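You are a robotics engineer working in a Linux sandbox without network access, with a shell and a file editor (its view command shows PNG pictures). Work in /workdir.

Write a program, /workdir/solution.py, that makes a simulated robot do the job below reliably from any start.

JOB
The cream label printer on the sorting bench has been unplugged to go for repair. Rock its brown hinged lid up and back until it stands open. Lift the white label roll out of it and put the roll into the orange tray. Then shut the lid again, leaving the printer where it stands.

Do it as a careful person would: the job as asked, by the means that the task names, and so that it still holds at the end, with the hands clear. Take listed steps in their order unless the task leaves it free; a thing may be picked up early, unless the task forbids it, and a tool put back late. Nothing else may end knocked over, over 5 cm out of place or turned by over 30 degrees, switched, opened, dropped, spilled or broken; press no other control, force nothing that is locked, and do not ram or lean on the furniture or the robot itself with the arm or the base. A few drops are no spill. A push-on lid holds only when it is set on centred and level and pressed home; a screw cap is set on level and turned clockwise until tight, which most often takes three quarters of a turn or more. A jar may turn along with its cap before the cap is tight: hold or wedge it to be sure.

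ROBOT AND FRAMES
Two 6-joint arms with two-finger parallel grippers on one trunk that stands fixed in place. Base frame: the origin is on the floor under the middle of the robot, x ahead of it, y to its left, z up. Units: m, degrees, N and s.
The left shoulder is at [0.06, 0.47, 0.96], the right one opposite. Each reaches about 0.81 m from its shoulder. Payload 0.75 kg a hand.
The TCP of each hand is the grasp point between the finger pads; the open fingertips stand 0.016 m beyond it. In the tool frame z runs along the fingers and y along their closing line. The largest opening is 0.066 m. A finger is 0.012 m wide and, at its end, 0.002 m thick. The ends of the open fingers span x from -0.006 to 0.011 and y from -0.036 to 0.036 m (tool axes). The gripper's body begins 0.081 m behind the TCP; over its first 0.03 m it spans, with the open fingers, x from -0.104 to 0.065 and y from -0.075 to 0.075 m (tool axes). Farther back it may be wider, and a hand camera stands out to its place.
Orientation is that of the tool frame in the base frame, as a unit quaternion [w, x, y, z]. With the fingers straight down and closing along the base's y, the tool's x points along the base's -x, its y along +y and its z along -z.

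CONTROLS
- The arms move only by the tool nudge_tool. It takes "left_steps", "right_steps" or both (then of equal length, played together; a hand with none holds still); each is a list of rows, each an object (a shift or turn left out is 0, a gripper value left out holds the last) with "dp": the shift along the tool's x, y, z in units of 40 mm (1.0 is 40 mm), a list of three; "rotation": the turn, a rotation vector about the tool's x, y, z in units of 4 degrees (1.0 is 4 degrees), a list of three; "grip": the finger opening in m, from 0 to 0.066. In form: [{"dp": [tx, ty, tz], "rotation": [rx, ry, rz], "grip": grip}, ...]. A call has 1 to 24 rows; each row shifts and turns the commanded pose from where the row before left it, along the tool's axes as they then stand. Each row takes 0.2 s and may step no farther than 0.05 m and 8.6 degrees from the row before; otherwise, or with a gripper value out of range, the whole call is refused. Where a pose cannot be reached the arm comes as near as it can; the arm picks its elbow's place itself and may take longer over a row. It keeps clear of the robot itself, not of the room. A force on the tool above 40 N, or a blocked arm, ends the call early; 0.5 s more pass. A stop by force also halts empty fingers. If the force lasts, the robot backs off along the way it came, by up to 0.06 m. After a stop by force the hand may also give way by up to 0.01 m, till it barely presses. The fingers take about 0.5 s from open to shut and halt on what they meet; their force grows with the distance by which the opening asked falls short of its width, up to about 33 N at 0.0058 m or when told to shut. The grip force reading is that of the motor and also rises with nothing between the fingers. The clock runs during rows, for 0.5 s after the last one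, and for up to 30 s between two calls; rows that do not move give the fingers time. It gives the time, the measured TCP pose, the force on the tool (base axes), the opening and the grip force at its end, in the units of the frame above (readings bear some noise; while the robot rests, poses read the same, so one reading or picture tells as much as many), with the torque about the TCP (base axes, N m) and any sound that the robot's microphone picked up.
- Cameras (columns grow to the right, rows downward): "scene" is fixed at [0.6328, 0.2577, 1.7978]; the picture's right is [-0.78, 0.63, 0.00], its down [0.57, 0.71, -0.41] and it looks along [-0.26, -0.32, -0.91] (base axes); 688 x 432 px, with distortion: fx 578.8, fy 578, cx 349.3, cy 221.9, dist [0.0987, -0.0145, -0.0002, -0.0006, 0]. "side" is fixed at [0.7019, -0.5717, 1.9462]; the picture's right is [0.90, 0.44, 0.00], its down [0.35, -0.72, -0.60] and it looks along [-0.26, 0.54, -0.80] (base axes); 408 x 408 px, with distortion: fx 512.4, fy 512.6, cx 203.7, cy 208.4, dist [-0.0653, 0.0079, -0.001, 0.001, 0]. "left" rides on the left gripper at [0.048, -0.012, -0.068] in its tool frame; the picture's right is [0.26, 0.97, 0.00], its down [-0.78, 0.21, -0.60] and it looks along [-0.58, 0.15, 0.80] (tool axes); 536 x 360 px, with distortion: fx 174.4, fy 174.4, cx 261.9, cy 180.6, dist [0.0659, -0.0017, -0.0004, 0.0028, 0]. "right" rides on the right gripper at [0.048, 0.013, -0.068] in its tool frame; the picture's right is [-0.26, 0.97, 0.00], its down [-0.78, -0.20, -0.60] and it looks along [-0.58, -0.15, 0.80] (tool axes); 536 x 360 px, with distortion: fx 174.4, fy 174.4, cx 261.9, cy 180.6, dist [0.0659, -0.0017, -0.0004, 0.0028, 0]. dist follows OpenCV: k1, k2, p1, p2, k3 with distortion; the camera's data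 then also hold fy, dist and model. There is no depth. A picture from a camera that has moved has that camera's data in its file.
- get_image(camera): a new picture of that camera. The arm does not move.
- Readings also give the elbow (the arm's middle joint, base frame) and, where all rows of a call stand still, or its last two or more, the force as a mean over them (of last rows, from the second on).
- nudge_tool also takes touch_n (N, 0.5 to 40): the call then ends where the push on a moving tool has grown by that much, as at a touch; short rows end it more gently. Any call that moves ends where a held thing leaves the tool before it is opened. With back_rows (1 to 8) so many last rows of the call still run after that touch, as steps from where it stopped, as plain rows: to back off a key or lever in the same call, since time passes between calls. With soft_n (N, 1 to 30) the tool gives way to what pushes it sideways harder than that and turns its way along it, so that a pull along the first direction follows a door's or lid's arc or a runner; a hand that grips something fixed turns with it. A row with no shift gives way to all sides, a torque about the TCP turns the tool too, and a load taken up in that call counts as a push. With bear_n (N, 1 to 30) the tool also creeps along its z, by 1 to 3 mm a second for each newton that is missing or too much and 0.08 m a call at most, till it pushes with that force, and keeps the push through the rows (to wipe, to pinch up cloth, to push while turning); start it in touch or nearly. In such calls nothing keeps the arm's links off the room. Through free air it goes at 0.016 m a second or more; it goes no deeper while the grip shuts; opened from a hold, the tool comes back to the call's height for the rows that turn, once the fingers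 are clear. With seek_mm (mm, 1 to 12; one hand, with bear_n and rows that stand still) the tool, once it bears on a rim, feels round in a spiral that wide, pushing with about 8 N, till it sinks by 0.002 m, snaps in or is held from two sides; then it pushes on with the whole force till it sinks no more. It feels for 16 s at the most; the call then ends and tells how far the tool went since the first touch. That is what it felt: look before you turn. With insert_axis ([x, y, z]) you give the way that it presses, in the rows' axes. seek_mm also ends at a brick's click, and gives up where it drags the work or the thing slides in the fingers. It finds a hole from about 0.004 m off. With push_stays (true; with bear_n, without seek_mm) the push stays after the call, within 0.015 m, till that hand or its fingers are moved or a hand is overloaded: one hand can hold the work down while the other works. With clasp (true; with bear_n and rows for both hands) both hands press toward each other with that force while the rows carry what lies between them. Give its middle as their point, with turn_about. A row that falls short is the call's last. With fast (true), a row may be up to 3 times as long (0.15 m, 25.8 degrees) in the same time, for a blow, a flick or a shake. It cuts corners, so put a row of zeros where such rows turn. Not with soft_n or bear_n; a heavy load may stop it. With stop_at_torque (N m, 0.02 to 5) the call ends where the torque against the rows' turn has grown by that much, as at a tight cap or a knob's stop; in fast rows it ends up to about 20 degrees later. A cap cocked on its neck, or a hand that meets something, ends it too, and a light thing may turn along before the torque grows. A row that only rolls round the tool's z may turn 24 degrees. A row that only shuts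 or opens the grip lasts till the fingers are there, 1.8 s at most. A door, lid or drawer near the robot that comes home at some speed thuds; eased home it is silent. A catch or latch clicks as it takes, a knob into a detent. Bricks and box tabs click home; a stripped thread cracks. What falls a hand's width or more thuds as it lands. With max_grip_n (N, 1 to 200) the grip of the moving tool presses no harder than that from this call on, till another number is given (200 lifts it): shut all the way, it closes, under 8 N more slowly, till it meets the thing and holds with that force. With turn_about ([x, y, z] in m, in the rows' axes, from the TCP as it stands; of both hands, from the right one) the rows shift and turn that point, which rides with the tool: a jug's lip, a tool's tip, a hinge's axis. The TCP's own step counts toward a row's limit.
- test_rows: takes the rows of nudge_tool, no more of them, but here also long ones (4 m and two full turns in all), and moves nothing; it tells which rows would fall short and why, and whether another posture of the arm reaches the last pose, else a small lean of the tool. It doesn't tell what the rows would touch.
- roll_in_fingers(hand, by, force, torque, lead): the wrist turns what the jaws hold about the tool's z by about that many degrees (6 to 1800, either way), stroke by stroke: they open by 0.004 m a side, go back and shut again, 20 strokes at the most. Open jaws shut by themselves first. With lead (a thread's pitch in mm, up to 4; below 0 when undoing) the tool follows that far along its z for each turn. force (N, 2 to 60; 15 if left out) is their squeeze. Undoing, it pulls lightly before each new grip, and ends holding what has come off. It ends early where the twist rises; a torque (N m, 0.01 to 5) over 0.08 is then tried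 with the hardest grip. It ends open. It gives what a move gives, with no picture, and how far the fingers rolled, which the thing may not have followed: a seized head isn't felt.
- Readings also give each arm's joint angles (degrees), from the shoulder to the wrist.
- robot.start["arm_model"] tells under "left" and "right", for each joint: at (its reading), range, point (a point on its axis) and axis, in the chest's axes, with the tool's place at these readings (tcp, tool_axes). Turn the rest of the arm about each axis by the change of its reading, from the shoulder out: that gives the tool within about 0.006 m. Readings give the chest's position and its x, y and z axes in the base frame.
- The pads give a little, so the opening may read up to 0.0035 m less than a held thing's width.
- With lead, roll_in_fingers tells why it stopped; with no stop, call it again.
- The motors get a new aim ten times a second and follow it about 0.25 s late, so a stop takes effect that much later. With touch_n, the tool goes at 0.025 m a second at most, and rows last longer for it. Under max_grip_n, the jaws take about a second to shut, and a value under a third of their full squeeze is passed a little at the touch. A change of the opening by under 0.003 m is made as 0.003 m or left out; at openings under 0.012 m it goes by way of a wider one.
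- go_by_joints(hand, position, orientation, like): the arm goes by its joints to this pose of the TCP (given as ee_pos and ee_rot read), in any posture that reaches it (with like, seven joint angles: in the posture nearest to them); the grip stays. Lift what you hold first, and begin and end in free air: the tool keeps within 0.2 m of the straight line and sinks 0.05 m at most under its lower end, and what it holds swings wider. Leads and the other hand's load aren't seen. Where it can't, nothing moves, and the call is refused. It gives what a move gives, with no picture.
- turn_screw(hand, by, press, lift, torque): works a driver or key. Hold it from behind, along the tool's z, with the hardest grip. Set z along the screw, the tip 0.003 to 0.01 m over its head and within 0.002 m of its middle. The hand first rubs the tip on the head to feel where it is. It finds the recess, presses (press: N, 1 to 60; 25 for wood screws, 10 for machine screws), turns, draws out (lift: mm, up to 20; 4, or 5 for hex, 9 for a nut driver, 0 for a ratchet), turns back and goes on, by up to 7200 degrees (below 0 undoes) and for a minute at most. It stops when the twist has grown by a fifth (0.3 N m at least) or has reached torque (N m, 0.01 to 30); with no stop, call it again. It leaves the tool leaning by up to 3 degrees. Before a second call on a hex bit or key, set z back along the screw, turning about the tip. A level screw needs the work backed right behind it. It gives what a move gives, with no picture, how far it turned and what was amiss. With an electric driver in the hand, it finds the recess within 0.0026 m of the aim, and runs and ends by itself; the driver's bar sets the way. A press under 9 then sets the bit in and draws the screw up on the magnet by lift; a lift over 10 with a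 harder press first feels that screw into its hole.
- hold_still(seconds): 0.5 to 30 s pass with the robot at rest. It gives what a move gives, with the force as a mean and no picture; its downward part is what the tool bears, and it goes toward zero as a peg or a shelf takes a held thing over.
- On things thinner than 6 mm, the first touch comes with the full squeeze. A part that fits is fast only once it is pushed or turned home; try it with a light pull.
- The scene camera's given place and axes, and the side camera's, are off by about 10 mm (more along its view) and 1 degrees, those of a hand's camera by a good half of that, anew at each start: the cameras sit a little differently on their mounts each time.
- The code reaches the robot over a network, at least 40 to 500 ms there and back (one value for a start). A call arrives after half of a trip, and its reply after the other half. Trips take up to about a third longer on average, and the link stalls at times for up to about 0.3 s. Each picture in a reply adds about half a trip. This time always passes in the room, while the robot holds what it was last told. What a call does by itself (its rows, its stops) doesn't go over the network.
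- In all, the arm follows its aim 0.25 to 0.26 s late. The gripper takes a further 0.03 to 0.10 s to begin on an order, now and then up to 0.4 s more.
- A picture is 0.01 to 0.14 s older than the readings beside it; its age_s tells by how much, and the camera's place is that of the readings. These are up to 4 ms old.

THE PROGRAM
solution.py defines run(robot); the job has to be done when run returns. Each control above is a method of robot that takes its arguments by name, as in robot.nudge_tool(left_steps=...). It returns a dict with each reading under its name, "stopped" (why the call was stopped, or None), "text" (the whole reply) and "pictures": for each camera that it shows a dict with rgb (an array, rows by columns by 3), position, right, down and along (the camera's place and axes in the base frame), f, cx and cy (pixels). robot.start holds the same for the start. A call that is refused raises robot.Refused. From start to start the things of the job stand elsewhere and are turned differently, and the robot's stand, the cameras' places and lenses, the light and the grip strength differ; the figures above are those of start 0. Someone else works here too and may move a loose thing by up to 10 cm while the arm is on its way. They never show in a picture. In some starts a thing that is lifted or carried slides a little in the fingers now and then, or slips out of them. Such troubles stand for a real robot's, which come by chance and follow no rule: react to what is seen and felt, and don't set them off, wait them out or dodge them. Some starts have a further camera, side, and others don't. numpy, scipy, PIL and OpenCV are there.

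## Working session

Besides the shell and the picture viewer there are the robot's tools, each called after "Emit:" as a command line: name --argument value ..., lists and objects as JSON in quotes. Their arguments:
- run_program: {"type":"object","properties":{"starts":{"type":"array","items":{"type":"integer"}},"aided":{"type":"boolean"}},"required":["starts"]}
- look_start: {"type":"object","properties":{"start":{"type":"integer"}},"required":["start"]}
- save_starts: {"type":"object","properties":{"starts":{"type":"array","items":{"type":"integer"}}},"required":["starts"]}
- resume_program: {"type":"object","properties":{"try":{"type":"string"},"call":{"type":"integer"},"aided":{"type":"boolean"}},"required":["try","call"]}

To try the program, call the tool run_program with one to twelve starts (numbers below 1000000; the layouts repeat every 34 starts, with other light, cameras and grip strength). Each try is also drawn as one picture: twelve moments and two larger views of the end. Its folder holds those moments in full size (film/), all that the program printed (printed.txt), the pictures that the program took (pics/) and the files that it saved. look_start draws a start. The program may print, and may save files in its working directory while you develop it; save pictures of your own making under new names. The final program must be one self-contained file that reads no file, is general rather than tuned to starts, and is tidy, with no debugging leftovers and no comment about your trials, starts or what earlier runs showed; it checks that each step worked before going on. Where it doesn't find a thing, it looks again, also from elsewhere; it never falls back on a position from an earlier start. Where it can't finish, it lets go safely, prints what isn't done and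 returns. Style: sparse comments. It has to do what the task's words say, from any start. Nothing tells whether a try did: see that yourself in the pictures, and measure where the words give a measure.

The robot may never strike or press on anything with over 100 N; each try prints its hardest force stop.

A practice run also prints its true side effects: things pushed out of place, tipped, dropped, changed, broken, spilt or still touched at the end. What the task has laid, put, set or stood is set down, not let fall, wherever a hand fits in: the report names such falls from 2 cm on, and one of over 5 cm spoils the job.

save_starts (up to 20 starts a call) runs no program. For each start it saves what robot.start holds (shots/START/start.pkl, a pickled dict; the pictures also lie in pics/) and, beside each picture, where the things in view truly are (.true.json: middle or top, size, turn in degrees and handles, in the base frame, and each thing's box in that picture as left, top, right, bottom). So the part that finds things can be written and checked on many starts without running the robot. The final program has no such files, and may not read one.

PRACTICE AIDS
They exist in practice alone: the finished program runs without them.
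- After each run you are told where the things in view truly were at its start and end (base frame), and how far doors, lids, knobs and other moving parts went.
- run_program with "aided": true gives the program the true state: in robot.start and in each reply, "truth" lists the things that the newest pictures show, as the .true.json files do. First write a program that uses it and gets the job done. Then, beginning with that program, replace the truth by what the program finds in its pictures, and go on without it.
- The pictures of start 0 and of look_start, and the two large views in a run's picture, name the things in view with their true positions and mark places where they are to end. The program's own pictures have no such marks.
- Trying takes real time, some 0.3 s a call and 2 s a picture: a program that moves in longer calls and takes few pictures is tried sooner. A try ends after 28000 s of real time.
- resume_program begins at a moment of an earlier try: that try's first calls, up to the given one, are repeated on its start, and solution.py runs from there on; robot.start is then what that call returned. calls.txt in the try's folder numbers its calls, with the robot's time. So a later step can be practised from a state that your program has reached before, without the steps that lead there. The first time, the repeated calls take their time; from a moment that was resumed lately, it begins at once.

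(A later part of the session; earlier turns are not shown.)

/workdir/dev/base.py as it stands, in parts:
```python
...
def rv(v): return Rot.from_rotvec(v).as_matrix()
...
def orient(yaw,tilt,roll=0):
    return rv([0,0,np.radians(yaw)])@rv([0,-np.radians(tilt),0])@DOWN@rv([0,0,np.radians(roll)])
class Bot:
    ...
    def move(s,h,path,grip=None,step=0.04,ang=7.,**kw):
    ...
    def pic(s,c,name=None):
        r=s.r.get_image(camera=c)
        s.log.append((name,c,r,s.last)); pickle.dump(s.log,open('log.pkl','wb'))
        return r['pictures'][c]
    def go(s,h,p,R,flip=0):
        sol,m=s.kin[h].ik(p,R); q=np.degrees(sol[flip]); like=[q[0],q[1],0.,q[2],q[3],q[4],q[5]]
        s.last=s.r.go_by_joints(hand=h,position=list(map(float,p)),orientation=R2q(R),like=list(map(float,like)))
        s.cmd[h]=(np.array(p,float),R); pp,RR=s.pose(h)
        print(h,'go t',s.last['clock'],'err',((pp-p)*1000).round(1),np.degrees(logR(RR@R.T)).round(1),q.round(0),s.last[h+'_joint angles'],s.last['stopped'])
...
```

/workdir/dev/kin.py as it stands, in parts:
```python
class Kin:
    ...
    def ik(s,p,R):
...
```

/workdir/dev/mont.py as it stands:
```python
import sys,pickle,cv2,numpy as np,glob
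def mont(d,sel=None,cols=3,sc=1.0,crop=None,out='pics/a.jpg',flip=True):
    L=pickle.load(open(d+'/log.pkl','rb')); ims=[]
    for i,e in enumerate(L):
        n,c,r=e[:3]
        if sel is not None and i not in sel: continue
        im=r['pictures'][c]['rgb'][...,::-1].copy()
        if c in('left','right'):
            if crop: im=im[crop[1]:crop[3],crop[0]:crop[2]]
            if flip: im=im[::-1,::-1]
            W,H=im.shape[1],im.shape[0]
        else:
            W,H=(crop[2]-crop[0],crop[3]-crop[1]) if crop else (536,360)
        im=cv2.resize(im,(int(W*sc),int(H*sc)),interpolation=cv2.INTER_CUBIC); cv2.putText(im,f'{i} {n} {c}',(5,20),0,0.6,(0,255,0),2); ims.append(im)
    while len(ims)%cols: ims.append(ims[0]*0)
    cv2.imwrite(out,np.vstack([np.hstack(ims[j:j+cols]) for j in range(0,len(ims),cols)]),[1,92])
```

View /workdir/pics/a.jpg

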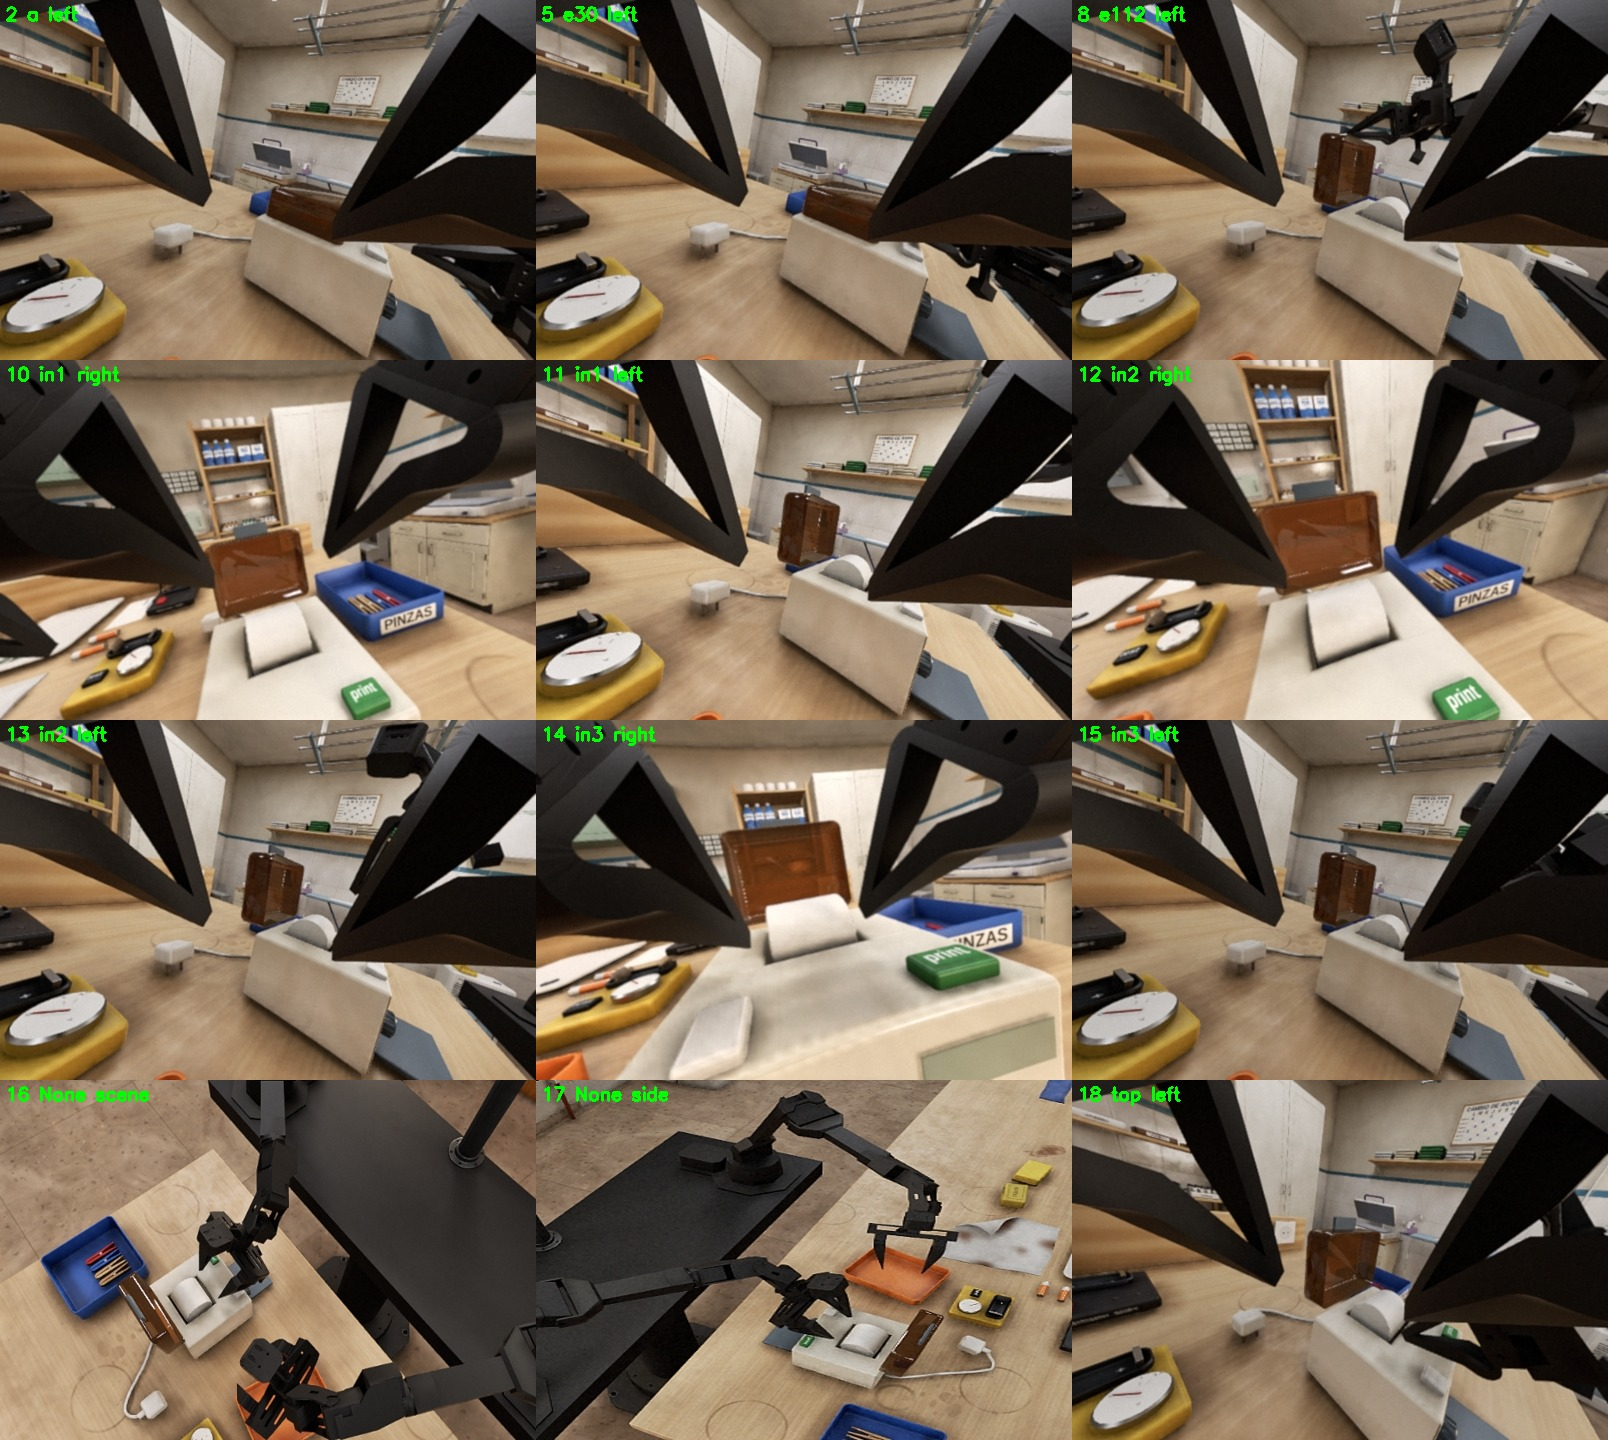

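```bash
cd /workdir; cat > dev/e4.py <<'E'
def run(robot):
    b=Bot(robot)
    T={t['name']:t for t in robot.start['truth']}
    P=np.array(T['printer lid']['pivot'])+[-0.072,0,-0.003]
    J=[]
    for h,sg in(('right',1),('left',-1)):
        for k,(d,yaw,tilt) in enumerate([((-0.17,-0.04,0.13),20,25),((-0.12,-0.02,0.10),15,35),((-0.09,-0.02,0.12),20,25),((-0.06,-0.10,0.11),50,35),((-0.15,-0.03,0.07),15,50),((-0.13,-0.04,0.055),25,65),((-0.08,-0.14,0.07),55,45)]):
            p=P+np.array(d)*[1,sg,1]; R=orient(sg*yaw,tilt)
            sol,m=b.kin[h].ik(p,R)
            if m<0.01: print('skip',h,k,m); continue
            b.go(h,p,R); b.pic(h,'v%d'%k)
        b.go(h,[0.42,-0.30*sg,1.12],orient(0,15))
        for g in(0.066,0.044,0.022,0.0):
            b.move(h,[b.cmd[h]]*4,grip=g); b.pic(h,'g%d'%(g*1000))
        b.move(h,[b.cmd[h]]*3,grip=0.066)
E
cat dev/base.py dev/kin.py dev/e4.py > solution.py
```

```text
(no output)
```

Emit:
run_program --starts '[0,6]' --aided true

```text
start 0: the program ran to its end; ended at 52 s after 42 calls; force stops 0; side effects: none; picture: runs/006_start0/film.png
truly, at the start (base frame, m): printer lid middle [0.562, -0.08, 0.981], turned to -0.0 degrees (shut 0.0, open 95.0); lost property tray middle [0.529, 0.181, 0.875], turned 169.0 degrees; print button middle [0.484, -0.125, 0.954], slid to -0.0 (shut 0.0, open 0.004); printer switch middle [0.483, -0.035, 0.954], turned to -0.0 degrees (shut 0.0, open 18.0); label dial middle [0.462, -0.047, 0.901], turned to 0.0 degrees (shut 0.0, open 180.0); label printer middle [0.508, -0.08, 0.905], turned -90.0 degrees
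truly, at the end (base frame, m): printer lid middle [0.562, -0.08, 0.981], turned to -0.0 degrees (shut 0.0, open 95.0); lost property tray middle [0.529, 0.181, 0.875], turned 169.0 degrees; print button middle [0.484, -0.125, 0.954], slid to -0.0 (shut 0.0, open 0.004); printer switch middle [0.483, -0.035, 0.954], turned to -0.0 degrees (shut 0.0, open 18.0); label printer middle [0.508, -0.08, 0.905], turned -90.0 degrees; label dial middle [0.462, -0.047, 0.901], turned to 0.0 degrees (shut 0.0, open 180.0); peg jaw middle [0.664, -0.296, 0.869], turned to -0.0 degrees (shut 0.0, open 14.0); clothes peg middle [0.66, -0.304, 0.869], turned -180.0 degrees; clothes peg middle [0.66, -0.284, 0.869], turned -180.0 degrees; peg jaw middle [0.664, -0.316, 0.869], turned to -0.0 degrees (shut 0.0, open 14.0); peg jaw middle [0.664, -0.276, 0.869], turned to -0.0 degrees (shut 0.0, open 14.0); clothes peg middle [0.66, -0.324, 0.869], turned -180.0 degrees; clothes peg middle [0.66, -0.264, 0.869], turned -180.0 degrees; peg jaw middle [0.664, -0.256, 0.869], turned to -0.0 degrees (shut 0.0, open 14.0); peg tub middle [0.68, -0.29, 0.885], turned -90.0 degrees; tester button middle [0.688, 0.177, 0.887], slid to -0.0 (shut 0.0, open 0.004)
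truly, parts that move: printer lid turns from 0 (shut) to 95 (open) degrees: -0 at the start, -0 to -0 on the way, -0 at the end; print button slides from 0 (shut) to 4 (open) mm: -0 at the start, -0 to -0 on the way, -0 at the end; printer switch turns from 0 (shut) to 18 (open) degrees: -0 at the start, -0 to -0 on the way, -0 at the end; label dial turns from 0 (shut) to 180 (open) degrees: 0 at the start, 0 to 0 on the way, 0 at the end; peg jaw turns from 0 (shut) to 14 (open) degrees: -0 at the start, -0 to -0 on the way, -0 at the end; peg jaw turns from 0 (shut) to 14 (open) degrees: -0 at the start, -0 to -0 on the way, -0 at the end; peg jaw turns from 0 (shut) to 14 (open) degrees: -0 at the start, -0 to -0 on the way, -0 at the end; peg jaw turns from 0 (shut) to 14 (open) degrees: -0 at the start, -0 to -0 on the way, -0 at the end
  -0.1 -22.4] [-1.4  2.5  0. ] [ 23.   1. 107.  38.  38. -56.] [22.8, 3.3, 0.0, 108.2, 37.8, 37.5, -55.9] None
right go t 19.1 err [  3.3   1.5 -18.9] [-0.8  2.5  0.2] [29. -1. 81. -7. 87. 28.] [28.6, 1.4, 0.0, 81.5, -6.7, 86.6, 27.9] None
right t 20.6 err [  3.3   1.3 -18. ] rot [-0.8  2.4  0.2] F [2.6, 1.0, -6.9] w 0.066 [] [('ter lid', -0.0, None), ('printer', [0.508, -0.08, 0.905], 0)]
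right t 22.8 err [  2.8   0.9 -15.1] rot [-0.8  2.3  0.2] F [0.2, -1.2, -7.1] w 0.044 [] [('ter lid', -0.0, None), ('printer', [0.508, -0.08, 0.905], 0)]
right t 25.0 err [  2.6   1.1 -14.4] rot [-0.8  2.3  0.2] F [4.2, 0.9, -2.9] w 0.022 [] [('ter lid', -0.0, None), ('printer', [0.508, -0.08, 0.905], 0)]
right t 27.2 err [  2.8   1.3 -14. ] rot [-0.8  2.1  0.2] F [4.5, 1.9, 0.0] w 0.0 [] [('ter lid', -0.0, None), ('printer', [0.508, -0.08, 0.905], 0)]
right t 29.4 err [  2.7   1.4 -13.6] rot [-0.8  2.1  0.2] F [6.1, 3.0, 1.7] w 0.0658 [] [('ter lid', -0.0, None), ('printer', [0.508, -0.08, 0.905], 0)]
skip left 0 -0.0087615883984834
skip left 1 -0.010102435586944236
skip left 2 -0.054108708850299614
left go t 31.5 err [-2.  -0.7 -5.1] [0.7 0.7 0.1] [46. 31. 51.  3. 63. -5.] [46.1, 31.9, 0.0, 50.8, 2.4, 63.4, -4.3] None
left go t 33.9 err [ 1.2  1.7 -4.1] [0.4 0.5 0.2] [ 69.  34.  61. -46.  59.  69.] [68.5, 34.1, 0.0, 61.4, -45.3, 59.4, 68.5] None
left go t 35.9 err [ -0.6  -2.  -29.7] [2.4 1.6 0.3] [ 66.  28.  83. -76.  38.  92.] [66.4, 30.8, 0.0, 82.5, -74.5, 38.4, 91.7] None
left go t 39.1 err [ -0.6  -2.5 -25.8] [ 2.   1.9 -0.1] [ 42.  17.  86.  16.  34. -23.] [42.6, 19.6, 0.0, 85.7, 15.6, 34.2, -22.1] None
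left go t 41.5 err [  2.5  -3.6 -19.1] [ 0.9  2.4 -0.5] [29. -1. 81. -7. 87. 28.] [29.0, 1.4, 0.0, 81.5, -6.7, 86.5, 28.1] None
left t 43.1 err [  2.6  -3.  -18.3] rot [ 0.9  2.3 -0.3] F [2.1, -2.5, -7.1] w 0.066 [] [('ter lid', -0.0, None), ('printer', [0.508, -0.08, 0.905], 0)]
left t 45.4 err [  3.3  -1.7 -17.1] rot [1.2 1.9 0. ] F [4.2, -1.7, -5.0] w 0.044 [] [('ter lid', -0.0, None), ('printer', [0.508, -0.08, 0.905], 0)]
left t 47.6 err [  2.6  -1.1 -15.7] rot [1.4 2.1 0.1] F [0.1, 1.9, -7.7] w 0.022 [] [('ter lid', -0.0, None), ('printer', [0.508, -0.08, 0.905], 0)]
left t 49.7 err [  2.5  -1.1 -15.1] rot [1.3 1.9 0.1] F [6.2, -3.3, -1.0] w 0.0 [] [('ter lid', -0.0, None), ('printer', [0.508, -0.08, 0.905], 0)]
left t 52.0 err [  2.4  -1.7 -14.5] rot [1. 2. 0.] F [-1.5, 1.7, -8.1] w 0.0659 [] [('ter lid', -0.0, None), ('printer', [0.508, -0.08, 0.905], 0)]

start 6: the program ran to its end; ended at 58 s after 46 calls; force stops 0; side effects: none; picture: runs/006_start6/film.png
truly, at the start (base frame, m): printer lid middle [0.562, 0.02, 0.981], turned to -0.0 degrees (shut 0.0, open 95.0); lost property tray middle [0.493, 0.244, 0.875], turned 51.0 degrees; print button middle [0.484, -0.025, 0.954], slid to -0.0 (shut 0.0, open 0.004); printer switch middle [0.483, 0.065, 0.954], turned to -0.0 degrees (shut 0.0, open 18.0); label dial middle [0.462, 0.053, 0.901], turned to 0.0 degrees (shut 0.0, open 180.0); label printer middle [0.508, 0.02, 0.905], turned -90.0 degrees
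truly, at the end (base frame, m): printer lid middle [0.562, 0.02, 0.981], turned to -0.0 degrees (shut 0.0, open 95.0); lost property tray middle [0.493, 0.244, 0.875], turned 51.0 degrees; printer switch middle [0.483, 0.065, 0.954], turned to -0.0 degrees (shut 0.0, open 18.0); print button middle [0.484, -0.025, 0.954], slid to -0.0 (shut 0.0, open 0.004); label dial middle [0.462, 0.053, 0.901], turned to 0.0 degrees (shut 0.0, open 180.0); tester button middle [0.688, 0.277, 0.887], slid to -0.0 (shut 0.0, open 0.004); clothes peg middle [0.66, -0.224, 0.869], turned -180.0 degrees; peg jaw middle [0.664, -0.216, 0.869], turned to -0.0 degrees (shut 0.0, open 14.0); clothes peg middle [0.66, -0.204, 0.869], turned -180.0 degrees; peg jaw middle [0.664, -0.196, 0.869], turned to -0.0 degrees (shut 0.0, open 14.0); clothes peg middle [0.66, -0.184, 0.869], turned -180.0 degrees; peg jaw middle [0.664, -0.176, 0.869], turned to -0.0 degrees (shut 0.0, open 14.0); label printer middle [0.508, 0.02, 0.905], turned -90.0 degrees; peg tub middle [0.68, -0.19, 0.885], turned -90.0 degrees; clothes peg middle [0.66, -0.164, 0.869], turned -180.0 degrees; peg jaw middle [0.664, -0.156, 0.869], turned to -0.0 degrees (shut 0.0, open 14.0)
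truly, parts that move: printer lid turns from 0 (shut) to 95 (open) degrees: -0 at the start, -0 to -0 on the way, -0 at the end; print button slides from 0 (shut) to 4 (open) mm: -0 at the start, -0 to -0 on the way, -0 at the end; printer switch turns from 0 (shut) to 18 (open) degrees: -0 at the start, -0 to -0 on the way, -0 at the end; label dial turns from 0 (shut) to 180 (open) degrees: 0 at the start, 0 to 0 on the way, 0 at the end; peg jaw turns from 0 (shut) to 14 (open) degrees: -0 at the start, -0 to -0 on the way, -0 at the end; peg jaw turns from 0 (shut) to 14 (open) degrees: -0 at the start, -0 to -0 on the way, -0 at the end; peg jaw turns from 0 (shut) to 14 (open) degrees: -0 at the start, -0 to -0 on the way, -0 at the end; peg jaw turns from 0 (shut) to 14 (open) degrees: -0 at the start, -0 to -0 on the way, -0 at the end
[('ter lid', -0.0, None), ('printer', [0.508, 0.02, 0.905], 0)]
right t 20.6 err [  2.5   1.7 -15.2] rot [-1.2  2.   0.1] F [-2.8, -2.6, -9.1] w 0.044 [] [('ter lid', -0.0, None), ('printer', [0.508, 0.02, 0.905], 0)]
right t 22.9 err [  2.2   1.8 -14.4] rot [-0.9  2.   0.1] F [-2.6, 0.3, -8.2] w 0.0221 [] [('ter lid', -0.0, None), ('printer', [0.508, 0.02, 0.905], 0)]
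right t 25.3 err [  2.4   1.4 -13.6] rot [-1.1  1.9  0.1] F [5.2, 2.4, 0.4] w 0.0 [] [('ter lid', -0.0, None), ('printer', [0.508, 0.02, 0.905], 0)]
right t 27.8 err [  2.4   1.6 -13.1] rot [-0.9  1.8  0.1] F [4.4, 2.1, -2.0] w 0.0659 [] [('ter lid', -0.0, None), ('printer', [0.508, 0.02, 0.905], 0)]
left go t 29.6 err [-2.1 -1.  -3.4] [ 0.3  0.6 -0.1] [ 58.  18.  65. -16.  77.  39.] [58.4, 18.5, 0.0, 64.9, -15.1, 77.5, 39.0] None
left go t 31.4 err [-2.2 -0.8 -3. ] [ 0.3  0.8 -0. ] [ 58.  24.  66. -25.  66.  48.] [57.7, 23.9, 0.0, 65.6, -24.6, 66.2, 47.8] None
left go t 33.4 err [-1.6 -0.2 -9.6] [ 0.9  0.6 -0.1] [ 52.  35.  39. -13.  84.  31.] [51.9, 35.3, 0.0, 40.5, -13.0, 83.8, 30.7] None
left go t 35.7 err [  2.4  -2.5 -24. ] [ 1.8  2.  -0. ] [ 37.  16.  76.   9.  55. -16.] [36.9, 18.2, 0.0, 75.8, 9.0, 54.8, -16.2] None
left go t 38.3 err [  1.5  -0.6 -22.3] [2.2 1.2 0.2] [ 64.  15.  91. -50.  48.  75.] [63.7, 17.6, 0.0, 91.1, -50.2, 48.5, 75.0] None
left go t 40.6 err [  0.5  -1.8 -21. ] [2.1 1.3 0.4] [ 60.  13. 107. -90.  31. 107.] [60.3, 15.1, 0.0, 106.7, -89.0, 31.8, 105.9] None
left go t 44.5 err [ -2.    0.6 -25.1] [ 1.6  2.5 -0.2] [ 31.   6. 101.  31.  34. -44.] [31.0, 8.3, 0.0, 102.0, 30.7, 34.2, -43.8] None
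left go t 47.1 err [  2.4  -3.  -18.5] [ 1.1  2.4 -0.5] [29. -0. 80. -7. 87. 28.] [28.9, 1.4, 0.0, 81.3, -6.9, 86.7, 28.0] None
left t 48.7 err [  2.3  -2.6 -17.5] rot [ 1.2  2.4 -0.4] F [0.0, -0.2, -9.2] w 0.0659 [] [('ter lid', -0.0, None), ('printer', [0.508, 0.02, 0.905], 0)]
left t 51.0 err [  2.4  -2.4 -16.4] rot [ 1.1  2.1 -0.1] F [4.2, -2.4, -3.4] w 0.044 [] [('ter lid', -0.0, None), ('printer', [0.508, 0.02, 0.905], 0)]
left t 53.3 err [  2.4  -2.  -15.2] rot [ 0.9  2.1 -0.1] F [8.5, -5.8, 1.7] w 0.0221 [] [('ter lid', -0.0, None), ('printer', [0.508, 0.02, 0.905], 0)]
left t 55.6 err [  2.6  -1.8 -14.9] rot [ 0.8  2.  -0.1] F [2.3, -2.2, -4.7] w 0.0 [] [('ter lid', -0.0, None), ('printer', [0.508, 0.02, 0.905], 0)]
left t 58.0 err [  2.   -1.6 -14.1] rot [ 0.8  2.  -0.1] F [-2.2, 1.3, -7.4] w 0.0659 [] [('ter lid', -0.0, None), ('printer', [0.508, 0.02, 0.905], 0)]
```

```bash
cd /workdir; python3 - <<'E'
exec(open('dev/mont.py').read())
mont('runs/006_start0',[1,2,3,5],2,2.2,(90,0,460,260))
L=pickle.load(open('runs/006_start0/log.pkl','rb')); print([(i,e[0],e[1]) for i,e in enumerate(L)])
E
```

```text
[(0, 'v0', 'right'), (1, 'v1', 'right'), (2, 'v2', 'right'), (3, 'v3', 'right'), (4, 'v4', 'right'), (5, 'v5', 'right'), (6, 'v6', 'right'), (7, 'g66', 'right'), (8, 'g44', 'right'), (9, 'g22', 'right'), (10, 'g0', 'right'), (11, 'v3', 'left'), (12, 'v4', 'left'), (13, 'v5', 'left'), (14, 'v6', 'left'), (15, 'g66', 'left'), (16, 'g44', 'left'), (17, 'g22', 'left'), (18, 'g0', 'left')]
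```

View /workdir/pics/a.jpg

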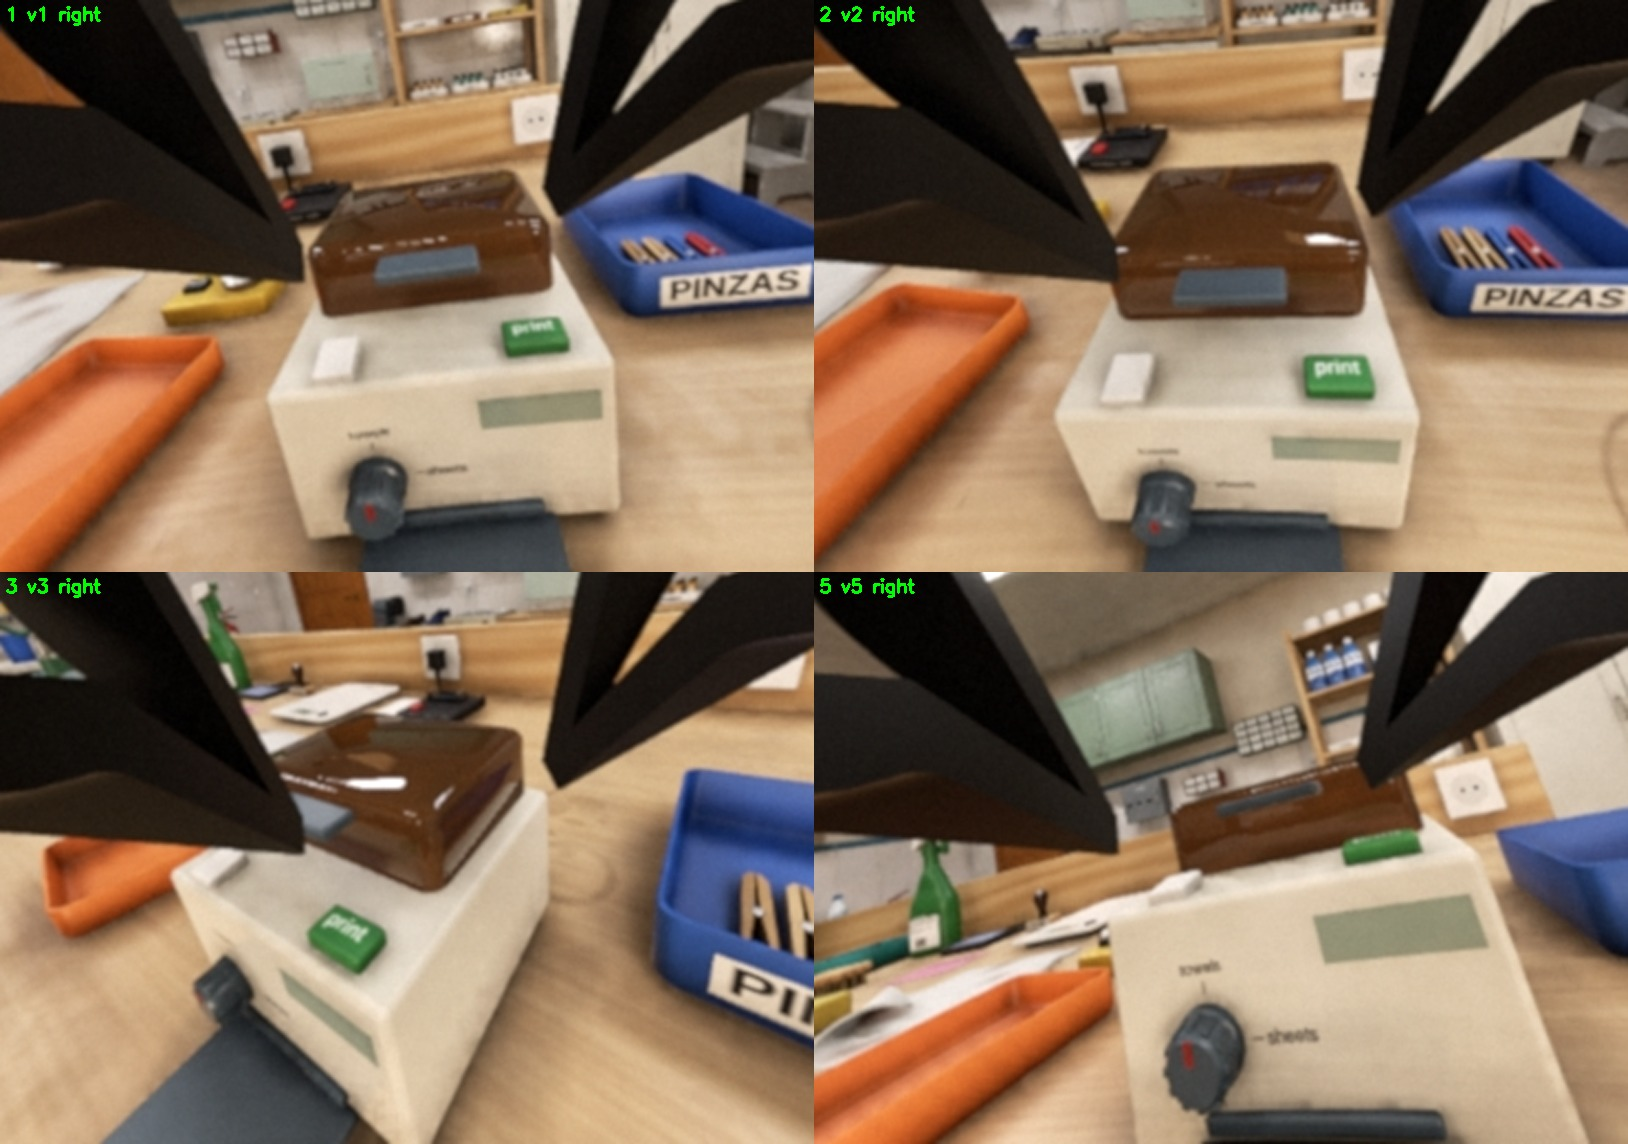

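```bash
cd /workdir; python3 - <<'E'
import cv2,numpy as np,pickle
L=pickle.load(open('runs/006_start0/log.pkl','rb'))
ims=[]
for i in (7,8,9,10):
    im=L[i][2]['pictures']['right']['rgb'][...,::-1]
    im=(255*(im/255.)**0.55).astype(np.uint8)
    im=cv2.resize(im[110:360],None,fx=1.5,fy=1.5,interpolation=cv2.INTER_CUBIC)
    for x in range(0,536,50): cv2.line(im,(int(x*1.5),0),(int(x*1.5),6),(0,255,0)); cv2.putText(im,str(x),(int(x*1.5),18),0,0.4,(0,255,0))
    for y in range(150,360,50): cv2.line(im,(0,int((y-110)*1.5)),(6,int((y-110)*1.5)),(0,255,0)); cv2.putText(im,str(y),(8,int((y-110)*1.5)),0,0.4,(0,255,0))
    ims.append(im)
cv2.imwrite('pics/a.jpg',np.vstack([np.hstack(ims[:2]),np.hstack(ims[2:])]),[1,92])
E
```

```text
(no output)
```

View /workdir/pics/a.jpg

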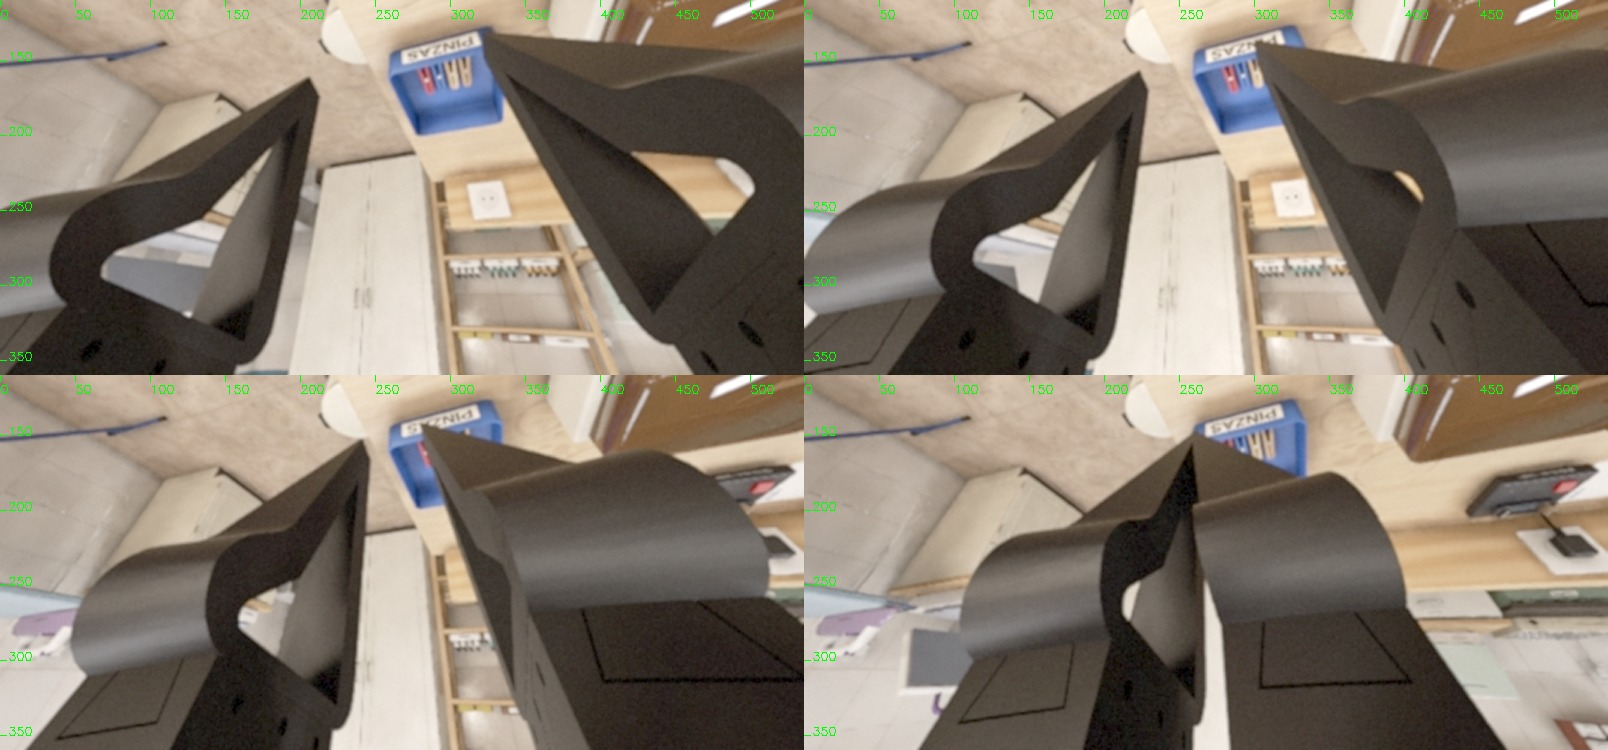

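```bash
cd /workdir; cat > dev/vis.py <<'E'
from scipy.spatial import ConvexHull
from scipy.ndimage import map_coordinates


class Picture:
    def __init__(self, data):
        self.data = data
        self.pos = np.array(data['position'], float)
        self.axes = Rot.from_matrix(np.array([data['right'], data['down'], data['along']], float).T).as_matrix()
        self.focal = np.array([data['f'], data.get('fy', data['f'])], float)
        self.centre = np.array([data['cx'], data['cy']], float)
        self.dist = np.array(data.get('dist', np.zeros(5)), float)
        self.rgb = cv2.GaussianBlur(np.asarray(data['rgb'], np.float32)[..., :3] / 255, (0, 0), 0.7)
        self.lab = cv2.cvtColor(self.rgb, cv2.COLOR_RGB2Lab)
        self.size = np.array(self.rgb.shape[1::-1])

    def project(self, p):
        """Pixels of points given in the camera's frame."""
        z = np.maximum(p[..., 2], 1e-3)
        x, y = np.clip(p[..., 0] / z, -3, 3), np.clip(p[..., 1] / z, -3, 3)
        k1, k2, p1, p2, k3 = self.dist
        r = np.minimum(x * x + y * y, 1.5 * np.sum((self.size / 2 / self.focal) ** 2))
        g = 1 + r * (k1 + r * (k2 + r * k3))
        u = x * g + 2 * p1 * x * y + p2 * (r + 2 * x * x)
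        v = y * g + p1 * (r + 2 * y * y) + 2 * p2 * x * y
        return np.stack([u, v], -1) * self.focal + self.centre

    def inside(self, uv, margin=2):
        return np.all((uv >= margin) & (uv <= self.size - 1 - margin), -1)

    def colours(self, uv):
        at = [uv[..., 1], uv[..., 0]]
        return np.stack([map_coordinates(self.lab[..., c], at, order=1, mode='nearest') for c in range(3)], -1)


def rounded_box(x, y, z, r=0.0):
    """Corner points of a box with rounded edges; limits in mm, result in m."""
    lo, hi = np.array([x, y, z], float).T
    r = np.minimum(r, (hi - lo) / 2 - 0.05)
    cap = np.array([[1, 0, 0], [0, 1, 0], [0, 0, 1], [1, 1, 0], [1, 0, 1], [0, 1, 1], [1, 1, 1]], float)
    cap = cap / np.linalg.norm(cap, axis=1)[:, None] if r.max() > 0 else cap[:1]
    signs = np.array(np.meshgrid([-1, 1], [-1, 1], [-1, 1])).reshape(3, -1).T
    return np.vstack([(lo + hi) / 2 + s * ((hi - lo) / 2 - r + r * cap) for s in signs]) / 1000


def cylinder(centre, axis, radius, length):
    a = np.linspace(0, 2 * np.pi, 32, endpoint=False)
    ring = [np.roll(np.stack([np.full(32, s * length / 2), radius * np.cos(a), radius * np.sin(a)], 1), axis, 1) for s in (-1, 1)]
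    return (np.vstack(ring) + centre) / 1000


def hidden(points, solid, grow=-0.0003):
    """Which points a convex solid hides from a camera at the origin."""
    planes = ConvexHull(solid).equations
    rate, room = points @ planes[:, :3].T, grow - planes[:, 3]
    with np.errstate(divide='ignore', invalid='ignore'):
        t = room / rate
    enter = np.where(rate < 0, t, 0).max(1)
    leave = np.where(rate > 0, t, 1).min(1)
    return enter < np.minimum(leave, 0.997)


def outline_samples(pic, solids, blockers, spacing=3.0):
    """Visible points on the solids' outlines, as (solid, corner, next corner, share of the way)."""
    found = {}
    for name, v in solids.items():
        if v[:, 2].max() < 0.02:
            continue
        ring = cv2.convexHull(np.float32(v[:, :2] / np.maximum(v[:, 2:], 1e-3)), returnPoints=False)[:, 0]
        uv = pic.project(v[ring])
        run = np.r_[0, np.cumsum(np.minimum(np.linalg.norm(np.roll(uv, -1, 0) - uv, axis=1), 400))]
        at = np.arange(spacing / 2, run[-1], spacing)
        k = np.searchsorted(run, at) - 1
        i, j, t = ring[k], np.roll(ring, -1)[k], ((at - run[k]) / (run[k + 1] - run[k]))[:, None]
        p = v[i] * (1 - t) + v[j] * t
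        ok = pic.inside(pic.project(p), 4) & (np.minimum(v[i, 2], v[j, 2]) > 0.005)
        for other, w in solids.items():
            if other != name:
                ok &= ~hidden(p, w)
        for w in blockers:
            ok &= ~hidden(p, w, 0.002)
        if ok.sum() >= 3:
            found[name] = (i[ok], j[ok], t[ok])
    return found


def sample_pixels(pic, solids, samples, shift=0.0):
    return np.vstack([pic.project(solids[n][i] * (1 - t - shift) + solids[n][j] * (t + shift)) for n, (i, j, t) in samples.items()])


def find_edges(pic, solids, samples, reach):
    """Seeks the edge along the outward normal of each sample; gives its pixel, the normal and a weight."""
    uv = sample_pixels(pic, solids, samples)
    along = sample_pixels(pic, solids, samples, 0.01) - uv
    along /= np.linalg.norm(along, axis=1)[:, None] + 1e-12
    normal = np.stack([along[:, 1], -along[:, 0]], 1)
    s = np.arange(-reach - 3, reach + 3.1, 0.5)
    line = uv[:, None] + s[:, None] * normal[:, None]
    c = sum(pic.colours(line + k * along[:, None]) for k in (-1, 0, 1)) / 3
    step = np.linalg.norm((c[:, 8:-4] - c[:, 4:-8]) * [1, 1.5, 1.5], axis=-1)
    inner, s = c[:, 1:-11], s[6:-6]
    alike, n = np.zeros_like(step), 0
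    for i, _, _ in samples.values():
        part = inner[n:n + len(i)]
        own = np.median(part[:, :max(1, len(s) // 2)].reshape(-1, 3), 0)
        alike[n:n + len(i)] = 0.03 + np.exp(-0.5 * np.sum(((part - own) / [20, 7, 8]) ** 2, -1))
        n += len(i)
    peak = np.zeros_like(step, bool)
    peak[:, 1:-1] = (step[:, 1:-1] >= step[:, :-2]) & (step[:, 1:-1] > step[:, 2:])
    score = peak * np.minimum(step, 25) * alike * np.exp(-0.5 * (s / (0.7 * reach)) ** 2)
    k, row = np.clip(score.argmax(1), 1, len(s) - 2), np.arange(len(uv))
    a, b, d = step[row, k - 1], step[row, k], step[row, k + 1]
    offset = s[k] + 0.25 * np.clip((a - d) / np.minimum(a - 2 * b + d, -1e-6), -1, 1)
    weight = peak[row, k] * np.clip((b - 2) / 10, 0, 1) * np.minimum(alike[row, k], 1)
    return uv + offset[:, None] * normal, normal, weight


def fit_outlines(pic, model, x, prior, sigma, reaches, blockers=(), select=None):
    """Adjusts x till the outlines of the solids model(x) lie on edges; gives x, its spread and each solid's support."""
    x, sigma = np.array(x, float), np.array(sigma, float)
    spread, support = sigma, {}
    for reach in reaches:
        solids = model(x)
        samples = outline_samples(pic, solids, blockers)
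        samples = select(samples) if select else samples
        if not samples:
            return x, sigma, {}
        edge, normal, weight = find_edges(pic, solids, samples, reach)

        def miss(y):
            return np.sum((sample_pixels(pic, model(y), samples) - edge) * normal, 1)

        r = miss(x)
        J = np.stack([(miss(x + 1e-3 * sigma * e) - r) / 1e-3 for e in np.eye(len(x))], 1)
        dx = np.zeros(len(x))
        for scale in np.linspace(reach / 2, max(0.5, reach / 6), 5):
            w = 0.5 * weight / (1 + ((r + J @ dx) / scale) ** 2) ** 2
            H = J.T @ (w[:, None] * J) + np.eye(len(x))
            dx = -np.linalg.solve(H, J.T @ (w * r) + (x - prior) / sigma)
        x = x + dx * sigma
        spread = np.sqrt(np.diag(np.linalg.inv(H))) * sigma
        good = (np.abs(r + J @ dx) < 1.0) & (weight > 0.15)
        parts = np.split(good, np.cumsum([len(s[0]) for s in samples.values()])[:-1])
        support = {n: (int(g.sum()), len(g)) for n, g in zip(samples, parts)}
    return x, spread, support
E
cat > dev/draw.py <<'E'
def overlay(pic,solids,blockers=(),sc=3,box=None,edges=None,flip=False):
    im=cv2.resize(np.ascontiguousarray(pic.data['rgb'][...,::-1]),None,fx=sc,fy=sc,interpolation=cv2.INTER_CUBIC)
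    sm=outline_samples(pic,solids,blockers,2.0)
    if sm:
        uv=sample_pixels(pic,solids,sm)
        for u in (uv+0.5)*sc-0.5: cv2.circle(im,(int(u[0]*16),int(u[1]*16)),12,(255,0,255),-1,cv2.LINE_AA,4)
        if box is None:
            c=(uv.min(0)+uv.max(0))/2; r=(uv.max(0)-uv.min(0)).max()/2+8; box=[c[0]-r,c[1]-r,c[0]+r,c[1]+r]
    if box is None: box=[0,0,*pic.size]
    b=(np.array(box)*sc).astype(int)
    im=cv2.warpAffine(im,np.float32([[1,0,-b[0]],[0,1,-b[1]]]),(b[2]-b[0],b[3]-b[1]))
    return im[::-1,::-1].copy() if flip else im
def sheet(ims,cols,size,out='pics/a.jpg',names=None):
    ims=[cv2.resize(i,size,interpolation=cv2.INTER_AREA) for i in ims]
    if names:
        for i,n in zip(ims,names): cv2.putText(i,str(n),(4,16),0,0.5,(0,255,0),1,cv2.LINE_AA)
    while len(ims)%cols: ims.append(ims[0]*0)
    cv2.imwrite(out,np.vstack([np.hstack(ims[j:j+cols]) for j in range(0,len(ims),cols)]),[1,92])
E
cat > dev/cal1.py <<'E'
exec(open('dev/base.py').read()+open('dev/vis.py').read()+open('dev/draw.py').read())
D0=dict(bz=-89,br=2,lx0=-33,lx1=72,ly=64,lz0=3,lz1=45,lr=8,tx=-50,ty=25,tz0=29.5,tz1=34.5,ux=8,uy=11,uz=7,cy0=-70,cy1=-20,cz0=-28,cz1=-10,px=-150,py=38,pz=-81,pyc=0,dr=11,dl=16,sy=35,sz0=-77,sz1=-71,sx=-80)
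def printer(D,ang=0,roll=None):
    S={'body':rounded_box([-75,75],[-75,75],[D['bz'],0],D['br']),
       'lid':rounded_box([D['lx0'],D['lx1']],[-D['ly'],D['ly']],[D['lz0'],D['lz1']],np.array([D['lr'],D['lr'],D.get('lrz',6)])),
       'tab':rounded_box([D['tx'],D['lx0']],[-D['ty'],D['ty']],[D['tz0'],D['tz1']]),
       'button':rounded_box([-61-D['ux'],-61+D['ux']],[-45-D['uy'],-45+D['uy']],[0,D['uz']],1.5),
       'lcd':rounded_box([-75.5,-75],[D['cy0'],D['cy1']],[D['cz0'],D['cz1']]),
       'plate':rounded_box([D['px'],-75],[D['pyc']-D['py'],D['pyc']+D['py']],[D['pz']-3,D['pz']]),
       'slot':rounded_box([D['sx'],-75],[D['pyc']-D['sy'],D['pyc']+D['sy']],[D['sz0'],D['sz1']]),
       'dial':cylinder([-75-D['dl']/2,33,-50],0,D['dr'],D['dl'])}
    H=np.array([.072,0,.003]); r=rv([0,ang,0])
    for k in('lid','tab'): S[k]=(S[k]-H)@r.T+H
    if roll is not None: S['roll']=cylinder([roll[0],roll[1],-1],1,30,60)
    return S
def incam(pic,S,P,x):
    R=rv(x[:3]); return {k:((v@R.T+P+x[3:6])-pic.pos)@pic.axes for k,v in S.items()}
def views():
    V=[]
    for d in('runs/006_start0','runs/006_start6'):
        for e in pickle.load(open(d+'/log.pkl','rb')):
            if e[0][0]=='v':
                P=np.array([t for t in e[2]['truth'] if t['name']=='printer lid'][0]['pivot'])-[.072,0,.003]
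                V.append((d[-1]+e[0]+e[1],Picture(e[2]['pictures'][e[1]]),P,e[3],e[1]))
    return V
if __name__=='__main__':
    V=views(); ims=[]
    for n,pic,P,_,_ in V[:12]:
        ims.append(overlay(pic,incam(pic,printer(D0),P,np.zeros(6)),flip=True))
    sheet(ims,4,(400,400),names=[v[0] for v in V])
E
python3 dev/cal1.py
```

```text
(no output)
```

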